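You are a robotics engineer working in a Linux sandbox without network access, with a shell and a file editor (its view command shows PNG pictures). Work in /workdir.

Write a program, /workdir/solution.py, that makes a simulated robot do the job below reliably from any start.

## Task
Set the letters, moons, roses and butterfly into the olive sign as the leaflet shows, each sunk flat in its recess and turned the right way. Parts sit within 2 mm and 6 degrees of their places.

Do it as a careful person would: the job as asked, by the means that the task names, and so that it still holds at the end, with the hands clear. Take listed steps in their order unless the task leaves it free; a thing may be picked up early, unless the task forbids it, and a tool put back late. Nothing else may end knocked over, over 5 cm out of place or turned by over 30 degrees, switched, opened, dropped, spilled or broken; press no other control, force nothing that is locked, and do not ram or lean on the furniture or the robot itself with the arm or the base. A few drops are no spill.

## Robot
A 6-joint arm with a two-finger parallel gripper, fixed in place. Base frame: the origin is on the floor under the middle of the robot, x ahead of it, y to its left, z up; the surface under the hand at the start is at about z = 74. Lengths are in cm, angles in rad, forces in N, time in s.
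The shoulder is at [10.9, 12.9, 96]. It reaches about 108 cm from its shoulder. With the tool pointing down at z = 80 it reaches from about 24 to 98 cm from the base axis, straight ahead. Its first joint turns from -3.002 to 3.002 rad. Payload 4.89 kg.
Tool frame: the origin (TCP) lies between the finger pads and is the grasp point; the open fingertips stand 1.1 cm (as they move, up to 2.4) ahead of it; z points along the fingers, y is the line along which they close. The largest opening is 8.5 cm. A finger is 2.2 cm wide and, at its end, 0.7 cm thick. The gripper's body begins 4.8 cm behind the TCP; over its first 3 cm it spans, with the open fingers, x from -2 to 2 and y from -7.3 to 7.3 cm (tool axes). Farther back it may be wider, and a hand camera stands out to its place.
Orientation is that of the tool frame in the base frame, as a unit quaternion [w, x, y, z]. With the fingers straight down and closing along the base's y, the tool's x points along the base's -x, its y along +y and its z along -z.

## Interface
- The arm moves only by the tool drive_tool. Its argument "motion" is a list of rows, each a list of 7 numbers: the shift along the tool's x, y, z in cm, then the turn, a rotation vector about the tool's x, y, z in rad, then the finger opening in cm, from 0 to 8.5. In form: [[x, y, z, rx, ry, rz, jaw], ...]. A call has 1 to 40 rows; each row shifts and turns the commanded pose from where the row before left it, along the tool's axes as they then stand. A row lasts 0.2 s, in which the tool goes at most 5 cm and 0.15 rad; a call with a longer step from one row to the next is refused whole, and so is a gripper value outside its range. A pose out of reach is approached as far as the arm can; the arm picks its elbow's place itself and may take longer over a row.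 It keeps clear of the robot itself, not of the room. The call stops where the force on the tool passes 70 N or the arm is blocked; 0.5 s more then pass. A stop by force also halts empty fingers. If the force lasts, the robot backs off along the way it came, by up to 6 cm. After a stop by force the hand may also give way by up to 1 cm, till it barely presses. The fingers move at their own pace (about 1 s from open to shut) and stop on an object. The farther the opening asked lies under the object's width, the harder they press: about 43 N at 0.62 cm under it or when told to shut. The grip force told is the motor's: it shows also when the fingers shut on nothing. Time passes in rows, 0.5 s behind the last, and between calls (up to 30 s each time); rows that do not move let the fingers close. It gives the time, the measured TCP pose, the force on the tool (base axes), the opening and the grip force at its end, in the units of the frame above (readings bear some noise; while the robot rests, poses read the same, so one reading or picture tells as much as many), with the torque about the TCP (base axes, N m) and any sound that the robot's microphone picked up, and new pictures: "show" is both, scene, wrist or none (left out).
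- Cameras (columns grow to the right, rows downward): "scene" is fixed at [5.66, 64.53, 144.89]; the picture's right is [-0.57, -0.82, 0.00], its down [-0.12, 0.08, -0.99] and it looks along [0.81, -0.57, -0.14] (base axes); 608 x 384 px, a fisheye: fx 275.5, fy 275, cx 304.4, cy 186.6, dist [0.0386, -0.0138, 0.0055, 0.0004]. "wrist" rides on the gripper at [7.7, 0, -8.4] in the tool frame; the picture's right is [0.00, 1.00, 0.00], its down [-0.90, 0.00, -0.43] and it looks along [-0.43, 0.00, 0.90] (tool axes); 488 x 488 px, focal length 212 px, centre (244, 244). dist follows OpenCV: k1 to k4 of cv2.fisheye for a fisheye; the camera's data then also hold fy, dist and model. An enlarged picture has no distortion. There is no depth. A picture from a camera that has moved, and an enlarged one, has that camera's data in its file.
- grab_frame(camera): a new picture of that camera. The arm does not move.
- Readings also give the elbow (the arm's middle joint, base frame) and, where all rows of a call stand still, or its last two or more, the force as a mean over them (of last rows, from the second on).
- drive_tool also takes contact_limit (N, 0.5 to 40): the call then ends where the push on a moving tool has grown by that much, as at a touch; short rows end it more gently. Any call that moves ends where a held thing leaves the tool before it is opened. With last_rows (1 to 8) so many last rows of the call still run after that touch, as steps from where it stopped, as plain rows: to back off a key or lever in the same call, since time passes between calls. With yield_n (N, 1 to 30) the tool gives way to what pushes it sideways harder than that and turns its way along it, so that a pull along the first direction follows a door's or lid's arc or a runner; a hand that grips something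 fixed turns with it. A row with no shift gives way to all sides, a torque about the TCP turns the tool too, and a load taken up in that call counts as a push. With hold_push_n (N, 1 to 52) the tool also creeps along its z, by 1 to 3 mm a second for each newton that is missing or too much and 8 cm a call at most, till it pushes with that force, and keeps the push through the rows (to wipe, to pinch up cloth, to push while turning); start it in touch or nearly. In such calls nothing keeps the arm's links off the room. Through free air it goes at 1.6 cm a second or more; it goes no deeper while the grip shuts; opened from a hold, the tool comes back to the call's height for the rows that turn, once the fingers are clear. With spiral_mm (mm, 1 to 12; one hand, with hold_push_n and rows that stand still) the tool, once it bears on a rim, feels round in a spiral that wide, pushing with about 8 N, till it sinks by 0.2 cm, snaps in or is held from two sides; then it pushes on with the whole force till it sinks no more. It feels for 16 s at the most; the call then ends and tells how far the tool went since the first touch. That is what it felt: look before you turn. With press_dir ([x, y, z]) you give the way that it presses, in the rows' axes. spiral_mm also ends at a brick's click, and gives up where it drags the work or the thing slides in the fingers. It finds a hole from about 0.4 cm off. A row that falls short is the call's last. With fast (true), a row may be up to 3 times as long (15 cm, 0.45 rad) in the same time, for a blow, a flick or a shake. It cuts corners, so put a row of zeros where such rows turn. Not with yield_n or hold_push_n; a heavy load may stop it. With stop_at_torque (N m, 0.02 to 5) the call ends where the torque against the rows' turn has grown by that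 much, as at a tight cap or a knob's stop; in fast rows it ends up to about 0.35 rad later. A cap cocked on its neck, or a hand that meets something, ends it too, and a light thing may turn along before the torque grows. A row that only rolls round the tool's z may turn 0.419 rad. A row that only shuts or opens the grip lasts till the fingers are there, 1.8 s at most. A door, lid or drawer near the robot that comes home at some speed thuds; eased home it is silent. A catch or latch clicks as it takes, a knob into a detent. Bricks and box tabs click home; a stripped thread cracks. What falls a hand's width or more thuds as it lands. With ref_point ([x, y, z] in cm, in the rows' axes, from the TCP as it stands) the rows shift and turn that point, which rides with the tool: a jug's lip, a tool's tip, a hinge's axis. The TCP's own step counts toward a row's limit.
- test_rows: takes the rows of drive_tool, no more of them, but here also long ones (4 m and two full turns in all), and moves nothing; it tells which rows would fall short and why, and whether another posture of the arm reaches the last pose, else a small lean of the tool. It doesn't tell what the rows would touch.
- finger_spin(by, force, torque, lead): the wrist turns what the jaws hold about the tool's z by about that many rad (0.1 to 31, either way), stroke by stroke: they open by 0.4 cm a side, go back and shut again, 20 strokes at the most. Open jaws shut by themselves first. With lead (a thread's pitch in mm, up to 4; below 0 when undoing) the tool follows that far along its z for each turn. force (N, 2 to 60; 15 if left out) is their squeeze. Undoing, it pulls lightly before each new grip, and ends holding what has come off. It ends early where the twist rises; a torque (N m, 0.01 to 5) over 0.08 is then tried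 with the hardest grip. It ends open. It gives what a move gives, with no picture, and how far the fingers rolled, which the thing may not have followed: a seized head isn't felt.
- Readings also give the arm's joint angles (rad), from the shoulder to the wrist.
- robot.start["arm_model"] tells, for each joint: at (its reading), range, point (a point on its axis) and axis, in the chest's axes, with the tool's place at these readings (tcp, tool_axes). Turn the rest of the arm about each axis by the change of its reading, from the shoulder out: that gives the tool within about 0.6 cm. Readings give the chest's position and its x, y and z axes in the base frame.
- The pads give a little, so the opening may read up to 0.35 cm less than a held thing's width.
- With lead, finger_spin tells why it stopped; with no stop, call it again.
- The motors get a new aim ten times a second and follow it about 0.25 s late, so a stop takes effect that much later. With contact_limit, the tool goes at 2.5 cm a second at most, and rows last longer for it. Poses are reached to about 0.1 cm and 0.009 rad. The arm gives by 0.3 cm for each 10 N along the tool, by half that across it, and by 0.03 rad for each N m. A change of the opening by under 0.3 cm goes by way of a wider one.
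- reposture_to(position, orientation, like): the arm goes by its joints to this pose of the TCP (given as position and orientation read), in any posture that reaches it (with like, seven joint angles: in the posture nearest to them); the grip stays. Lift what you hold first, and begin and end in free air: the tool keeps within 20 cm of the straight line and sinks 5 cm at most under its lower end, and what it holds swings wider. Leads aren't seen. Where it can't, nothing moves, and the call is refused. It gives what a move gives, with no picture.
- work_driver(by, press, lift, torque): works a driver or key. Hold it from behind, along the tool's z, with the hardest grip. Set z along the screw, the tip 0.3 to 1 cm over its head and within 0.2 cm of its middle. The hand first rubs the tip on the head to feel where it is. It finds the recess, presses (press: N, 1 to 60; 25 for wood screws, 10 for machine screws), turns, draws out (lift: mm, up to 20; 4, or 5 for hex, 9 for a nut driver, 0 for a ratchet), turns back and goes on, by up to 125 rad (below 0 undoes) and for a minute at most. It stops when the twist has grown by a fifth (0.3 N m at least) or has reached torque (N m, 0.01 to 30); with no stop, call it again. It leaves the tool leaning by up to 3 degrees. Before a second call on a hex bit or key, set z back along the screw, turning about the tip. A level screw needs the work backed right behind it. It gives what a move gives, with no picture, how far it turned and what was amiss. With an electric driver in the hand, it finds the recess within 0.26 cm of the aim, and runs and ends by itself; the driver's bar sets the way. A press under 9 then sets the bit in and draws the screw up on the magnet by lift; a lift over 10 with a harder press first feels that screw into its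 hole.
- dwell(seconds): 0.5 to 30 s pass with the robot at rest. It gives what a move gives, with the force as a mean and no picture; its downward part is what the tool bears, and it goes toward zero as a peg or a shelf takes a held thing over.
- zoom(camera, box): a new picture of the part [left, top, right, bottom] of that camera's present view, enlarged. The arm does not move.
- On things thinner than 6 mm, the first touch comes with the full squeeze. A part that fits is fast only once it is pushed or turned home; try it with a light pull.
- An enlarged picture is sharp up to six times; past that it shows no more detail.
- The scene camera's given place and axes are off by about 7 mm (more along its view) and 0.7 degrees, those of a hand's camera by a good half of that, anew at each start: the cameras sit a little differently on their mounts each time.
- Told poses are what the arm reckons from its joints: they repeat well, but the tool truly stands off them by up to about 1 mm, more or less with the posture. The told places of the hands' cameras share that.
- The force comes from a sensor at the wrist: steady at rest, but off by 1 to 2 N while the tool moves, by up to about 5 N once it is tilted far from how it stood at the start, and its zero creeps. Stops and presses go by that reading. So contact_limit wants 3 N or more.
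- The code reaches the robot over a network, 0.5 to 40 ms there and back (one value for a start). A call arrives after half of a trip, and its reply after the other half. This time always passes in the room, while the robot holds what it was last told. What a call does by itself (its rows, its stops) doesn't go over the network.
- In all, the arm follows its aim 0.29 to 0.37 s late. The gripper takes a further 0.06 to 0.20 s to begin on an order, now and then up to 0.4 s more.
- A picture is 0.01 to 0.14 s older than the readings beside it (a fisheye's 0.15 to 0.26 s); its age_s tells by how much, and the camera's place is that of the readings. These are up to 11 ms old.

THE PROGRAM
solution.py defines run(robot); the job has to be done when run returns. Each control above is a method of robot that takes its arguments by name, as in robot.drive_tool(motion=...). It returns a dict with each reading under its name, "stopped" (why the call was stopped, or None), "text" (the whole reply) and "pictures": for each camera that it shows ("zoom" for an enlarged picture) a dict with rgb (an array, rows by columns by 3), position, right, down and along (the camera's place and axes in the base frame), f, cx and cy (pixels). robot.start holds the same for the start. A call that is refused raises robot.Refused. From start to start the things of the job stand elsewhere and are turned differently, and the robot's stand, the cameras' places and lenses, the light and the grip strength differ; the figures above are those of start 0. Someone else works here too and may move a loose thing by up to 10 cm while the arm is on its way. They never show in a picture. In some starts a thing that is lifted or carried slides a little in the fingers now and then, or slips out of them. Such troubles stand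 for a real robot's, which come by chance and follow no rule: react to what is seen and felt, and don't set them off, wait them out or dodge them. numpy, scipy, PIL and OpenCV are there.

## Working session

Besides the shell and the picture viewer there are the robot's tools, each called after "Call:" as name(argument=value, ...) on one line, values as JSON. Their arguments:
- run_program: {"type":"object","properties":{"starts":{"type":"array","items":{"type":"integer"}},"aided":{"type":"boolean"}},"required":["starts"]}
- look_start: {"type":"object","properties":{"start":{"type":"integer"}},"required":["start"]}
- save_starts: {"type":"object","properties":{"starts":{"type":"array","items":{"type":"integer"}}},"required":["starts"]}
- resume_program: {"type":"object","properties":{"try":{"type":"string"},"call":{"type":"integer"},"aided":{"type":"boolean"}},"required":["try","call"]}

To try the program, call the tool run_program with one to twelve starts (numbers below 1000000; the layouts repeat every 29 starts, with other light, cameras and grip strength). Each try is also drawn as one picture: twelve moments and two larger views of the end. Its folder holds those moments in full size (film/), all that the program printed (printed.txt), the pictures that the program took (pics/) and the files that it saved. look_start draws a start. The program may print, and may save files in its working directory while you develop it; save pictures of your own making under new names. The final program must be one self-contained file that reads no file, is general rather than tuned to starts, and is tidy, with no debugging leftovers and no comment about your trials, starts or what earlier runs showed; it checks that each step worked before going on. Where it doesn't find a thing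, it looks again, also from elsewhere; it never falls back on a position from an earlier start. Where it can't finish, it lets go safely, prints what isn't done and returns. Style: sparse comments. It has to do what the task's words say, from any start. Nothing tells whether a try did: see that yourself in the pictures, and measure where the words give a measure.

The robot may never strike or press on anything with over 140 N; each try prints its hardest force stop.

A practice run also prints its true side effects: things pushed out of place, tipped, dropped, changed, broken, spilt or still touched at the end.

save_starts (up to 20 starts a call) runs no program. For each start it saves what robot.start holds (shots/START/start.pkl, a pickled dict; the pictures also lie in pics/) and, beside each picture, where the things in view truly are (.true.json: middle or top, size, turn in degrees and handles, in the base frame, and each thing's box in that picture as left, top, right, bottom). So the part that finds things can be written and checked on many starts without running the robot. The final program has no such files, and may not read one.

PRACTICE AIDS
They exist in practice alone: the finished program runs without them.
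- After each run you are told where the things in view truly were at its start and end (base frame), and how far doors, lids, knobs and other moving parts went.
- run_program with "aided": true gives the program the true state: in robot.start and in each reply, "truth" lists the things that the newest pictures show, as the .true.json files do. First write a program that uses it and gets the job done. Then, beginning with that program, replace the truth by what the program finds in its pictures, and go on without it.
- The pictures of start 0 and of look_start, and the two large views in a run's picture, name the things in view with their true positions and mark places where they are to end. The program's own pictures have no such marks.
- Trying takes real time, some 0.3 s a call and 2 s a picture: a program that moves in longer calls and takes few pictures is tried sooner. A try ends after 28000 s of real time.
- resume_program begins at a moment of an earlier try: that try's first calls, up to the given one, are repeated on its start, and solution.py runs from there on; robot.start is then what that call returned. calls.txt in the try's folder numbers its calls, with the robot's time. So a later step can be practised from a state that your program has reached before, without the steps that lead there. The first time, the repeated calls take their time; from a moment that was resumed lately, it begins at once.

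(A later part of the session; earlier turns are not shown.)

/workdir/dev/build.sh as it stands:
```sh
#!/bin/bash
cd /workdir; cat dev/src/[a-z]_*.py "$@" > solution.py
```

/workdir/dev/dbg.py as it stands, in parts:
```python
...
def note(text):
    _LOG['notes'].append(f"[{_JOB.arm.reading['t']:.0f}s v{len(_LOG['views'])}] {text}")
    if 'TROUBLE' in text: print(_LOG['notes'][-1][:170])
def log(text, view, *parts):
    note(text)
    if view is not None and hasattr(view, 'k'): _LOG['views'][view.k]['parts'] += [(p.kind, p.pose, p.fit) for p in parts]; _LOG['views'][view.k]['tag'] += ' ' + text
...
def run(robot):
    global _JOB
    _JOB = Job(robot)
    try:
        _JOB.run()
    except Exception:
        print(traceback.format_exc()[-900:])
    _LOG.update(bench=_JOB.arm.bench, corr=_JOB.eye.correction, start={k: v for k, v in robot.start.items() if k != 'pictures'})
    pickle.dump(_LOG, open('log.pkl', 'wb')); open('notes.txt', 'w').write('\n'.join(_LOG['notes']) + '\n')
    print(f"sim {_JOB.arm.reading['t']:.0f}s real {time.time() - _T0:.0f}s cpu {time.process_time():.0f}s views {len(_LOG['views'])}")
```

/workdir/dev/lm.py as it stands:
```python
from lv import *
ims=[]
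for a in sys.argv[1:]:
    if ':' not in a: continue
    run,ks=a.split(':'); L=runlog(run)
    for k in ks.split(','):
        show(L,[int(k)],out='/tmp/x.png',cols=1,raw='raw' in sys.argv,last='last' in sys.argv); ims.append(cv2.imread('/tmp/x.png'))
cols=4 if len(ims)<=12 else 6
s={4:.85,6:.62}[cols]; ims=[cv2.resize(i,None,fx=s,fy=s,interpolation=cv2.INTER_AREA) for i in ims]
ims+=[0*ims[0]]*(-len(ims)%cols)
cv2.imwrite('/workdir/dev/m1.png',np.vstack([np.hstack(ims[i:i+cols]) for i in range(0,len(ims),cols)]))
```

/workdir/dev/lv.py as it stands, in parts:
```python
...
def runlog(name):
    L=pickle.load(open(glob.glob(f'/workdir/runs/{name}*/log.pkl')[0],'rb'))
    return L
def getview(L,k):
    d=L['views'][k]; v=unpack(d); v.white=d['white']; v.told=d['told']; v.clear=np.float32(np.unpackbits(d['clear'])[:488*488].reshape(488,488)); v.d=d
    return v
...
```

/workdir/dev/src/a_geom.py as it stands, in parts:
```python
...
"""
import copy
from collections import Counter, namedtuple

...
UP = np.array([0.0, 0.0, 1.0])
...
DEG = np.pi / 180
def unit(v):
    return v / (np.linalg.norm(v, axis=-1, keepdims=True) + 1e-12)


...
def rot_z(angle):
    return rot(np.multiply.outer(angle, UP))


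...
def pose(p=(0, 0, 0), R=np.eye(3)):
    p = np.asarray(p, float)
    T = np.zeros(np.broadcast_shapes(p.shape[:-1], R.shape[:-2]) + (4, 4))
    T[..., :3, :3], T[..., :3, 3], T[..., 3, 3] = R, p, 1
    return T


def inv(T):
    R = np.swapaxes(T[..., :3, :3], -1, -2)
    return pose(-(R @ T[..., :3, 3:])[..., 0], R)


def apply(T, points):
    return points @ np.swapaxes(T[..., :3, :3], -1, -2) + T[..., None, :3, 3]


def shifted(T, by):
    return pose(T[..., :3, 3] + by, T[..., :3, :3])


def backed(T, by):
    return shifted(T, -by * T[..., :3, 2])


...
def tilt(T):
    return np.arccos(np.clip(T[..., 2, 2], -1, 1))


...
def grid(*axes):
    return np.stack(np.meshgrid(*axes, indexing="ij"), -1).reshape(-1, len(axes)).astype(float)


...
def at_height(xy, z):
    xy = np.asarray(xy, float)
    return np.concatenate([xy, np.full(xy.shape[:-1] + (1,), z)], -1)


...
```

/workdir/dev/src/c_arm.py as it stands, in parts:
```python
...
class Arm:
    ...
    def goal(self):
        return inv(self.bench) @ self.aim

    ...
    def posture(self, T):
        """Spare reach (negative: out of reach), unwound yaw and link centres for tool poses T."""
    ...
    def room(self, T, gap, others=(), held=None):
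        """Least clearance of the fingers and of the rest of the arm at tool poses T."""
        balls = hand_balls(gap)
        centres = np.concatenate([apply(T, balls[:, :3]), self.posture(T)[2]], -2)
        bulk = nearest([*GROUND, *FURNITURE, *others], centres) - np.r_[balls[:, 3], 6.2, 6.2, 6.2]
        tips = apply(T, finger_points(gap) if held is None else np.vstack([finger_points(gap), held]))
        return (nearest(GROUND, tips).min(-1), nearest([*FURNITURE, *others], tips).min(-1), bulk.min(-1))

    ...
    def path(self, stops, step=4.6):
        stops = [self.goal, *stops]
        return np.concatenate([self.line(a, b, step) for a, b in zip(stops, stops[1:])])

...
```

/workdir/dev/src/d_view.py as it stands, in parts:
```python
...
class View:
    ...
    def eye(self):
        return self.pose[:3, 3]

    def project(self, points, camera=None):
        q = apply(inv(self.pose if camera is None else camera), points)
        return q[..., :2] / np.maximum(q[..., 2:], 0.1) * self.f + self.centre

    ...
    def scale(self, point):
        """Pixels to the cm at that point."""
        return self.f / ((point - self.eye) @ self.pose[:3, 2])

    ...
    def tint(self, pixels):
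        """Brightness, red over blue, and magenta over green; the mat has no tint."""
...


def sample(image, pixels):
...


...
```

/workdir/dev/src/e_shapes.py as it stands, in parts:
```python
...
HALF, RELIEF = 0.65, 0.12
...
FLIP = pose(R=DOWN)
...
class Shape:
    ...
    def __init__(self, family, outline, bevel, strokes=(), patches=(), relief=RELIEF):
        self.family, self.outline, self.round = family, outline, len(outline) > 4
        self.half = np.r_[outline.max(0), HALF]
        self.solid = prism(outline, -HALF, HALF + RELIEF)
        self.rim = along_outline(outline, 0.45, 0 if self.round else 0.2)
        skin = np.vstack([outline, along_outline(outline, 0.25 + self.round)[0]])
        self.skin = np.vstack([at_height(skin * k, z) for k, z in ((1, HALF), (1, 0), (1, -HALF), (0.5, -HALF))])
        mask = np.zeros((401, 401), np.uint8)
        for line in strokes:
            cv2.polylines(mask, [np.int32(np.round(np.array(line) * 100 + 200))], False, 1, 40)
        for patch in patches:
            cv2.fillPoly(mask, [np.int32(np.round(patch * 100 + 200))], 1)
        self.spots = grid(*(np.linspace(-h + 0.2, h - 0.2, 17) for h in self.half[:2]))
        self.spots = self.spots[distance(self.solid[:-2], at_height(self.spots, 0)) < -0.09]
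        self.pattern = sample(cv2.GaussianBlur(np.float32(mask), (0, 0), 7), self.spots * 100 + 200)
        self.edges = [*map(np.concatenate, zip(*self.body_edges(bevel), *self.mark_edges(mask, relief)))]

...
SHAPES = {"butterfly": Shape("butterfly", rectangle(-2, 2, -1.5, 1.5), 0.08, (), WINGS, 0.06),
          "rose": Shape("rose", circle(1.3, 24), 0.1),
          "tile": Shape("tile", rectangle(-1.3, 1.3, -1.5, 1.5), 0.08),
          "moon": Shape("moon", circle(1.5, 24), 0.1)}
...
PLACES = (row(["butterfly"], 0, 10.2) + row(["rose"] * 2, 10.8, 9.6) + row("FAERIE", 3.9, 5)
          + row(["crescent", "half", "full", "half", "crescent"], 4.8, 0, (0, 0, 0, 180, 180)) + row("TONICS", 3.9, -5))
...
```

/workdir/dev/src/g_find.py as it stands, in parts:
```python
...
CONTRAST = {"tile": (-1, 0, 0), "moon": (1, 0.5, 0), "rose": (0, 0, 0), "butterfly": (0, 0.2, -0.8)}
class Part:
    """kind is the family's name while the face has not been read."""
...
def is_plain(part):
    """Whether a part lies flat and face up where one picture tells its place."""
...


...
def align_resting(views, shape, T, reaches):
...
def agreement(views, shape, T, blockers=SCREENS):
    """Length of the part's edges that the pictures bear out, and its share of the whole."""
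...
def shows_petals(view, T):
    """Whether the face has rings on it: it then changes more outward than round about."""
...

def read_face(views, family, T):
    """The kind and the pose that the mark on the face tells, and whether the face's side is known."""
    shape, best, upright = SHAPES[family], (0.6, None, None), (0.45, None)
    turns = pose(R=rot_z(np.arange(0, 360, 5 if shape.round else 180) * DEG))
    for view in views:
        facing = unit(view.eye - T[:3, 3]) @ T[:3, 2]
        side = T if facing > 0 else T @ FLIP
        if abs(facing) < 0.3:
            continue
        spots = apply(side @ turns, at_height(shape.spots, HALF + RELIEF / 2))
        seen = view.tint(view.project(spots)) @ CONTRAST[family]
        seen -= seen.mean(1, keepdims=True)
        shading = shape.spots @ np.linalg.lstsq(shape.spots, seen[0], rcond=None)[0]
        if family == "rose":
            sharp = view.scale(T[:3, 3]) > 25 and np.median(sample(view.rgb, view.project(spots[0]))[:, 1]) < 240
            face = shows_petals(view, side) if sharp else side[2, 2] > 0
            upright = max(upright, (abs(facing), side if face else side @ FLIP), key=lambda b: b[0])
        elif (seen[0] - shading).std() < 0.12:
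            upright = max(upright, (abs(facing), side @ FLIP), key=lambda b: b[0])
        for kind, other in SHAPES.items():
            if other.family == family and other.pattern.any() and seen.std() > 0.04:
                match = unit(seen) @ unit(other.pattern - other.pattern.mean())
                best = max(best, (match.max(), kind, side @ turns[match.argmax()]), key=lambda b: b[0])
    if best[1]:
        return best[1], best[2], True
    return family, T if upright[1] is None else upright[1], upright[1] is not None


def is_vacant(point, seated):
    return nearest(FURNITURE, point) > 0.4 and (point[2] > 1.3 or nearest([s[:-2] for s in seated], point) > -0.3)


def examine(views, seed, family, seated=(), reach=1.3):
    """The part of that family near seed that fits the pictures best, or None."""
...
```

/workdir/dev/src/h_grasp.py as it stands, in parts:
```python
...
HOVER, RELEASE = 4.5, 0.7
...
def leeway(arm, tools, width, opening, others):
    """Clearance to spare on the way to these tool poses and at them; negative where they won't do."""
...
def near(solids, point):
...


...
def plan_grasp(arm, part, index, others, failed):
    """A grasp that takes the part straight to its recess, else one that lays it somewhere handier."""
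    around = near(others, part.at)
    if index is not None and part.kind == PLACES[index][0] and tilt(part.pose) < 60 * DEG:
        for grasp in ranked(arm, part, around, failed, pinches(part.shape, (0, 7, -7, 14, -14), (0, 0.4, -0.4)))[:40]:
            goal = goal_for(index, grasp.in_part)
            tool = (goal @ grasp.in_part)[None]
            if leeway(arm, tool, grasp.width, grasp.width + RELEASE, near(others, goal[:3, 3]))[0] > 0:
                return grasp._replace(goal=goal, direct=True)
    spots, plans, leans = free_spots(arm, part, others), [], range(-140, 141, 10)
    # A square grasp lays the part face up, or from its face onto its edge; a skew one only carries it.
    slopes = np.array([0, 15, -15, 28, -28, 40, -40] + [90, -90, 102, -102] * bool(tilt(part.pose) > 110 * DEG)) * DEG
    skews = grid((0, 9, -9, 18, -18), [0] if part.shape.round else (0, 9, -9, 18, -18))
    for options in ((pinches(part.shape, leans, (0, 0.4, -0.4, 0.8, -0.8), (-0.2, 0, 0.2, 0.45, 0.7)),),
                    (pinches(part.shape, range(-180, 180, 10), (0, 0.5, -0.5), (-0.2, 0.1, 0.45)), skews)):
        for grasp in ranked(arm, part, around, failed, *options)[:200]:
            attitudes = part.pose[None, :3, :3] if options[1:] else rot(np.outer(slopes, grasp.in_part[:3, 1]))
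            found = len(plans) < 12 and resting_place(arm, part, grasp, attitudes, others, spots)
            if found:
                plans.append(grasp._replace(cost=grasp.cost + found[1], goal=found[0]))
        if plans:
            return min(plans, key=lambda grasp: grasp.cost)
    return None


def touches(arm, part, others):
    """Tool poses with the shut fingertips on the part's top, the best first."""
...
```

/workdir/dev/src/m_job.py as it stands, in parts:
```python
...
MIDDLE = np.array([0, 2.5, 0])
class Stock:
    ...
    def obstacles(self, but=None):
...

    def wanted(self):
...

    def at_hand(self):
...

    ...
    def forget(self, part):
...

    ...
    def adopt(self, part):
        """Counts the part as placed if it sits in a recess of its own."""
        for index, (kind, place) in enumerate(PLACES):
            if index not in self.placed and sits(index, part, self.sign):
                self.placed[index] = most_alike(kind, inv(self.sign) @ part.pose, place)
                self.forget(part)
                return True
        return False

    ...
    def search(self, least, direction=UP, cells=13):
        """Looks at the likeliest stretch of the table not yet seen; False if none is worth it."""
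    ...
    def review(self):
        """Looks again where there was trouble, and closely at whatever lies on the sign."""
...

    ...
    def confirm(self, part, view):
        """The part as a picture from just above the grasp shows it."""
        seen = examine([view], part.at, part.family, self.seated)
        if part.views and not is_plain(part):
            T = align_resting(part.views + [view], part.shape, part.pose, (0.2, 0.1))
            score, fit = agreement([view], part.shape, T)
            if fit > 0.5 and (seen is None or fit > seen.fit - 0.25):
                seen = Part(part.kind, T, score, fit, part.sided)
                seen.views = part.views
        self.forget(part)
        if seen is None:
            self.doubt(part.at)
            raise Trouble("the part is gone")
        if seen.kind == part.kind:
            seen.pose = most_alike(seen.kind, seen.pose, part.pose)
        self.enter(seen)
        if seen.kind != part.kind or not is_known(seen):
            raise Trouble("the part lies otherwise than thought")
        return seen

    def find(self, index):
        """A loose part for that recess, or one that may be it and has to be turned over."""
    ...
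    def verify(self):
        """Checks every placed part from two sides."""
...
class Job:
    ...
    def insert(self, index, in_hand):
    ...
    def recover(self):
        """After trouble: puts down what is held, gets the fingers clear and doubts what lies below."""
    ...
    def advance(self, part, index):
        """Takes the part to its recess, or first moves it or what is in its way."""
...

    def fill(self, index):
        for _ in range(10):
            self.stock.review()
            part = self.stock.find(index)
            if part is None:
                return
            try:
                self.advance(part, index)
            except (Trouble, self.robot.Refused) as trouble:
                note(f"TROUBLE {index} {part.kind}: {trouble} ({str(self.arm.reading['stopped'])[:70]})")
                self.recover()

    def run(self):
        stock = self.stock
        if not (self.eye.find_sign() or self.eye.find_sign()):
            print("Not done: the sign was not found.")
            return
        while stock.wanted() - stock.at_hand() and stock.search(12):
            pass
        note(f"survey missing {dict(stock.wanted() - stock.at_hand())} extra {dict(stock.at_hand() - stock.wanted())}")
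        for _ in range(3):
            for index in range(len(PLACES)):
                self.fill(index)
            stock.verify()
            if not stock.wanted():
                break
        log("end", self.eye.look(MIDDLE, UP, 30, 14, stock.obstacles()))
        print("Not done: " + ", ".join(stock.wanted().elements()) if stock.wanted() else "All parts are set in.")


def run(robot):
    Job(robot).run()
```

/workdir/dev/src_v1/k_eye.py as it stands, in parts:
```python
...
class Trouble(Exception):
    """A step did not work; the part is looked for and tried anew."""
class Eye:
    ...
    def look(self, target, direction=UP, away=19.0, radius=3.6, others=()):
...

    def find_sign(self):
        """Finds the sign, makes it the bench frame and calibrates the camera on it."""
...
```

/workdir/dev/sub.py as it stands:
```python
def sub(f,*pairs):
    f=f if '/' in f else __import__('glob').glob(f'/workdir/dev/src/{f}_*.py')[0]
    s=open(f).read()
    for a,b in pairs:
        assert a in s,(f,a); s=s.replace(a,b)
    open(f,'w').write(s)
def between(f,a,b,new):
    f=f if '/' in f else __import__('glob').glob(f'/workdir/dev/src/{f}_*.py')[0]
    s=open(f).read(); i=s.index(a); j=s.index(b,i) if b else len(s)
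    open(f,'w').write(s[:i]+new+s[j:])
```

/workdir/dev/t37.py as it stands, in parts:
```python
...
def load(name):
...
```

```bash
cd /workdir/dev; python - <<'E'
import sys; sys.path.insert(0,'/workdir/dev')
from sub import *
sub('e',("h - 0.2, 17)","h - 0.2, 21)"),("(0, 0), 7), self.spots","(0, 0), 5), self.spots"),("False, 1, 40)","False, 1, 42)"))
between('g','def read_face(views','def is_vacant','''def without_shading(values, spots, degree):
    """Values at the spots, less the polynomial of that degree that fits them best."""
    powers = [(i, j) for i in range(degree + 1) for j in range(degree + 1 - i)]
    basis = np.linalg.qr(np.prod(spots[:, None] ** powers, -1))[0]
    return values - values @ basis @ basis.T


def read_face(views, family, T):
    """The kind and the pose that the mark on the face tells, and whether the face's side is known."""
    shape, best, upright = SHAPES[family], (0.6, None, None), (0.45, None)
    slips, degree = ((0, -0.05, 0.05, -0.1, 0.1), 2) if family == "tile" else ([0], 0)
    x, y, turn = grid(slips, slips, np.arange(0, 360, 5 if shape.round else 180) * DEG).T
    tries = pose(np.c_[x, y, 0 * x], rot_z(turn))
    marked = [kind for kind, other in SHAPES.items() if other.family == family and other.pattern.any()]
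    for view in views:
        facing = unit(view.eye - T[:3, 3]) @ T[:3, 2]
        side = T if facing > 0 else T @ FLIP
        if abs(facing) < 0.3:
            continue
        pixels = view.project(apply(side @ tries, at_height(shape.spots, HALF + RELIEF / 2)))
        seen = view.tint(pixels) @ CONTRAST[family]
        if family == "rose":
            sharp = view.scale(T[:3, 3]) > 25 and np.median(sample(view.rgb, pixels[0])[:, 1]) < 240
            face = shows_petals(view, side) if sharp else side[2, 2] > 0
            upright = max(upright, (abs(facing), side if face else side @ FLIP), key=lambda b: b[0])
        elif without_shading(seen[0], shape.spots, 1).std() < 0.12:
            upright = max(upright, (abs(facing), side @ FLIP), key=lambda b: b[0])
        if marked and seen[0].std() > 0.04:
            patterns = np.array([SHAPES[kind].pattern for kind in marked])
            patterns, seen = (unit(without_shading(a, shape.spots, degree)) for a in (patterns, seen))
            for kind, match in zip(marked, patterns @ seen.T):
                best = max(best, (match.max(), kind, side @ tries[match.argmax()]), key=lambda b: b[0])
    if best[1]:
        return best[1], best[2], True
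    return family, T if upright[1] is None else upright[1], upright[1] is not None


''')
between('m','''        seen = examine([view], part.at, part.family, self.seated)
''','''        self.forget(part)
        if seen is None:''','''        seen = examine([view], part.at, part.family, self.seated)
        earlier = [] if is_plain(part) else part.views
        T = align_resting(earlier + [view], part.shape, part.pose, (0.3, 0.2, 0.1, 0.1)[bool(earlier):])
        kind, T, sided = (part.kind, T, part.sided) if earlier else read_face([view], part.family, T)
        T = align_resting(earlier + [view], SHAPES[kind], T, (0.1, 0.1))
        score, fit = agreement([view], SHAPES[kind], T)
        if fit > 0.5 and (seen is None or fit > seen.fit - (0.25 if earlier else 0.08)):
            seen = Part(kind, T, score, fit, sided, not earlier)
            seen.views = earlier
''')
E
./build.sh; sed -n '/def confirm/,/return seen/p' src/m_job.py; cat t34.py
```

```text
    def confirm(self, part, view):
        """The part as a picture from just above the grasp shows it."""
        seen = examine([view], part.at, part.family, self.seated)
        earlier = [] if is_plain(part) else part.views
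        T = align_resting(earlier + [view], part.shape, part.pose, (0.3, 0.2, 0.1, 0.1)[bool(earlier):])
        kind, T, sided = (part.kind, T, part.sided) if earlier else read_face([view], part.family, T)
        T = align_resting(earlier + [view], SHAPES[kind], T, (0.1, 0.1))
        score, fit = agreement([view], SHAPES[kind], T)
        if fit > 0.5 and (seen is None or fit > seen.fit - (0.25 if earlier else 0.08)):
            seen = Part(kind, T, score, fit, sided, not earlier)
            seen.views = earlier
        self.forget(part)
        if seen is None:
            self.doubt(part.at)
            raise Trouble("the part is gone")
        if seen.kind == part.kind:
            seen.pose = most_alike(seen.kind, seen.pose, part.pose)
        self.enter(seen)
        if seen.kind != part.kind or not is_known(seen):
            raise Trouble("the part lies otherwise than thought")
        return seen
from lv import *
for name,ks,fam in (('012_start15',(53,54),'tile'),('012_start15',(53,54,55),'tile'),('012_start15',(183,184),'rose'),('012_start15',(185,186),'rose'),('012_start24',(27,28),'tile'),('012_start24',(27,28,29),'tile'),('012_start24',(27,28,29,30),'tile'),('012_start24',(94,95),'moon')):
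    L=runlog(name); vs=[getview(L,k) for k in ks]
    p=examine(vs,vs[-1].d['target'],fam); print(name,ks,p and (p.kind,p.at.round(2),round(tilt(p.pose)/DEG),round(p.fit,2),p.sided,p.pose[:3,2].round(1)))
```

```bash
cd /workdir/dev; python - <<'E'
import sys; sys.path.insert(0,'/workdir/dev')
from sub import *
sub('m',("seen.views = earlier","seen.views = part.views"))
E
./build.sh; cat > t45.py <<'E'
from t37 import *
L=runlog('016_start125'); arm=load('016_start125'); d=L['views'][81]; ih=inv(d['tool'])@d['parts'][0][1]
tool=d['sign']@PLACES[16][1]@inv(ih); seated=[Part(PLACES[i][0],d['sign']@T).solid for i,T in d['placed'].items()]
print(ih[:3,3],{i:T[:2,3].round(2) for i,T in d['placed'].items() if i>13},d['sign'][:2,3])
for g,b in ((2.6,0),(3.3,0),(3.3,1.2)): print(np.round(arm.room(backed(shifted(tool,.3*UP),b),g,seated),2),arm.posture(tool)[0])
class S(Stock):
    def __init__(s): s.loose=[]; s.placed={}; s.sign=np.eye(4)
    def doubt(s,*a,**k): pass
for name,k,k0,kind in (('016_start117',93,None,'T'),('016_start118',81,None,'T'),('016_start118',85,None,'T'),('016_start119',80,None,'T'),('016_start125',20,None,'rose'),('016_start125',22,None,'rose'),('016_start121',35,None,'R'),('016_start121',73,None,'I')):
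    L=runlog(name); v=getview(L,k)
    prev=[Part(a,T,0,f,True) for d in L['views'][:k] for a,T,f in d['parts'] if a==kind and np.linalg.norm(T[:3,3]-v.d['target'])<.01][-1]
    try: p=S().confirm(prev,v); print(name,k,p.kind,p.at.round(2),round(tilt(p.pose)/DEG),round(p.fit,2))
    except Trouble as e: print(name,k,e)
E
python t45.py; python t34.py
```

```text
[0.15550177 0.14121129 2.27510001] {14: array([-9.77, -5.06]), 15: array([-5.89, -5.05])} [-0.1083007  -0.08924997]
[0.44 0.45 1.17] 0.5769342301155955
[0.49 0.1  1.23] 0.5769342301155955
[1.69 0.68 2.43] 0.5769342301155955
016_start117 93 T [  3.44 -11.6   -0.72] 0 0.85
016_start118 81 T [13.99 18.06 -0.73] 0 0.88
016_start118 85 T [13.95 18.01 -0.74] 0 0.89
016_start119 80 T [32.24 -9.11 -0.74] 0 0.92
016_start125 20 rose [31.32 16.46 -0.75] 0 0.85
016_start125 22 rose [31.3  16.46 -0.75] 0 0.84
016_start121 35 R [-32.22  11.69  -0.74] 0 0.87
016_start121 73 the part lies otherwise than thought
012_start15 (53, 54) None
012_start15 (53, 54, 55) ('R', array([-12.14, -14.89,  -1.29]), 90, np.float64(0.66), True, array([-0.1, -1. , -0. ]))
012_start15 (183, 184) ('rose', array([-5.26,  9.66,  0.55]), 0, np.float64(0.74), True, array([-0.,  0.,  1.]))
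012_start15 (185, 186) ('rose', array([5.52, 9.68, 0.25]), 0, np.float64(0.73), True, array([ 0., -0.,  1.]))
012_start24 (27, 28) ('tile', array([34.67, -7.03, -1.2 ]), 90, np.float64(0.89), True, array([ 1. ,  0.1, -0. ]))
012_start24 (27, 28, 29) ('tile', array([34.68, -7.03, -1.2 ]), 90, np.float64(0.89), True, array([ 1. ,  0.1, -0. ]))
012_start24 (27, 28, 29, 30) ('tile', array([34.68, -7.03, -1.2 ]), 90, np.float64(0.87), True, array([ 1. ,  0.1, -0. ]))
012_start24 (94, 95) ('moon', array([ 15.59, -14.58,  -1.04]), 90, np.float64(0.75), True, array([ 0., -1.,  0.]))
```

```bash
cd /workdir; python - <<'E'
import sys; sys.path.insert(0,'/workdir/dev')
from sub import *
sub('h',('''            tool = (goal @ grasp.in_part)[None]
            if leeway(arm, tool, grasp.width, grasp.width + RELEASE, near(others, goal[:3, 3]))[0] > 0:
''','''            tool, beside = goal @ grasp.in_part, near(others, goal[:3, 3])
            if arm.posture(tool)[0] > 1.5 and leeway(arm, tool[None], grasp.width, grasp.width + RELEASE, beside) > 0:
'''))
between('m','    def fill(self',None,'''    def fill(self, index):
        for _ in range(10):
            try:
                self.stock.review()
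                part = self.stock.find(index)
                if part is None:
                    return
                self.advance(part, index)
            except (Trouble, self.robot.Refused) as trouble:
                note(f"TROUBLE {index}: {trouble} ({str(self.arm.reading['stopped'])[:40]})")
                self.recover()

    def run(self):
        stock = self.stock
        if not (self.eye.find_sign() or self.eye.find_sign()):
            raise Trouble("the sign was not found")
        while stock.wanted() - stock.at_hand() and stock.search(12):
            pass
        note(f"survey missing {dict(stock.wanted() - stock.at_hand())} extra {dict(stock.at_hand() - stock.wanted())}")
        for _ in range(3):
            for index in range(len(PLACES)):
                self.fill(index)
            stock.verify()
            if not stock.wanted():
                break


def run(robot):
    job = Job(robot)
    try:
        job.run()
    except Exception as error:
        print(f"Stopped: {error}")
        with contextlib.suppress(robot.Refused):
            job.recover()
    left = ", ".join(job.stock.wanted().elements())
    print(f"Not set in: {left}" if left else "All parts are set in.")
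''')
sub('a',("import copy\n","import contextlib\nimport copy\n"))
sub('/workdir/dev/dbg.py',("        _JOB.run()\n","        _JOB.run()\n        log('end', _JOB.eye.look(MIDDLE, UP, 30, 14, _JOB.stock.obstacles()))\n        print('left', dict(_JOB.stock.wanted()))\n"))
E
dev/build.sh dev/dbg.py
```

```text
(no output)
```

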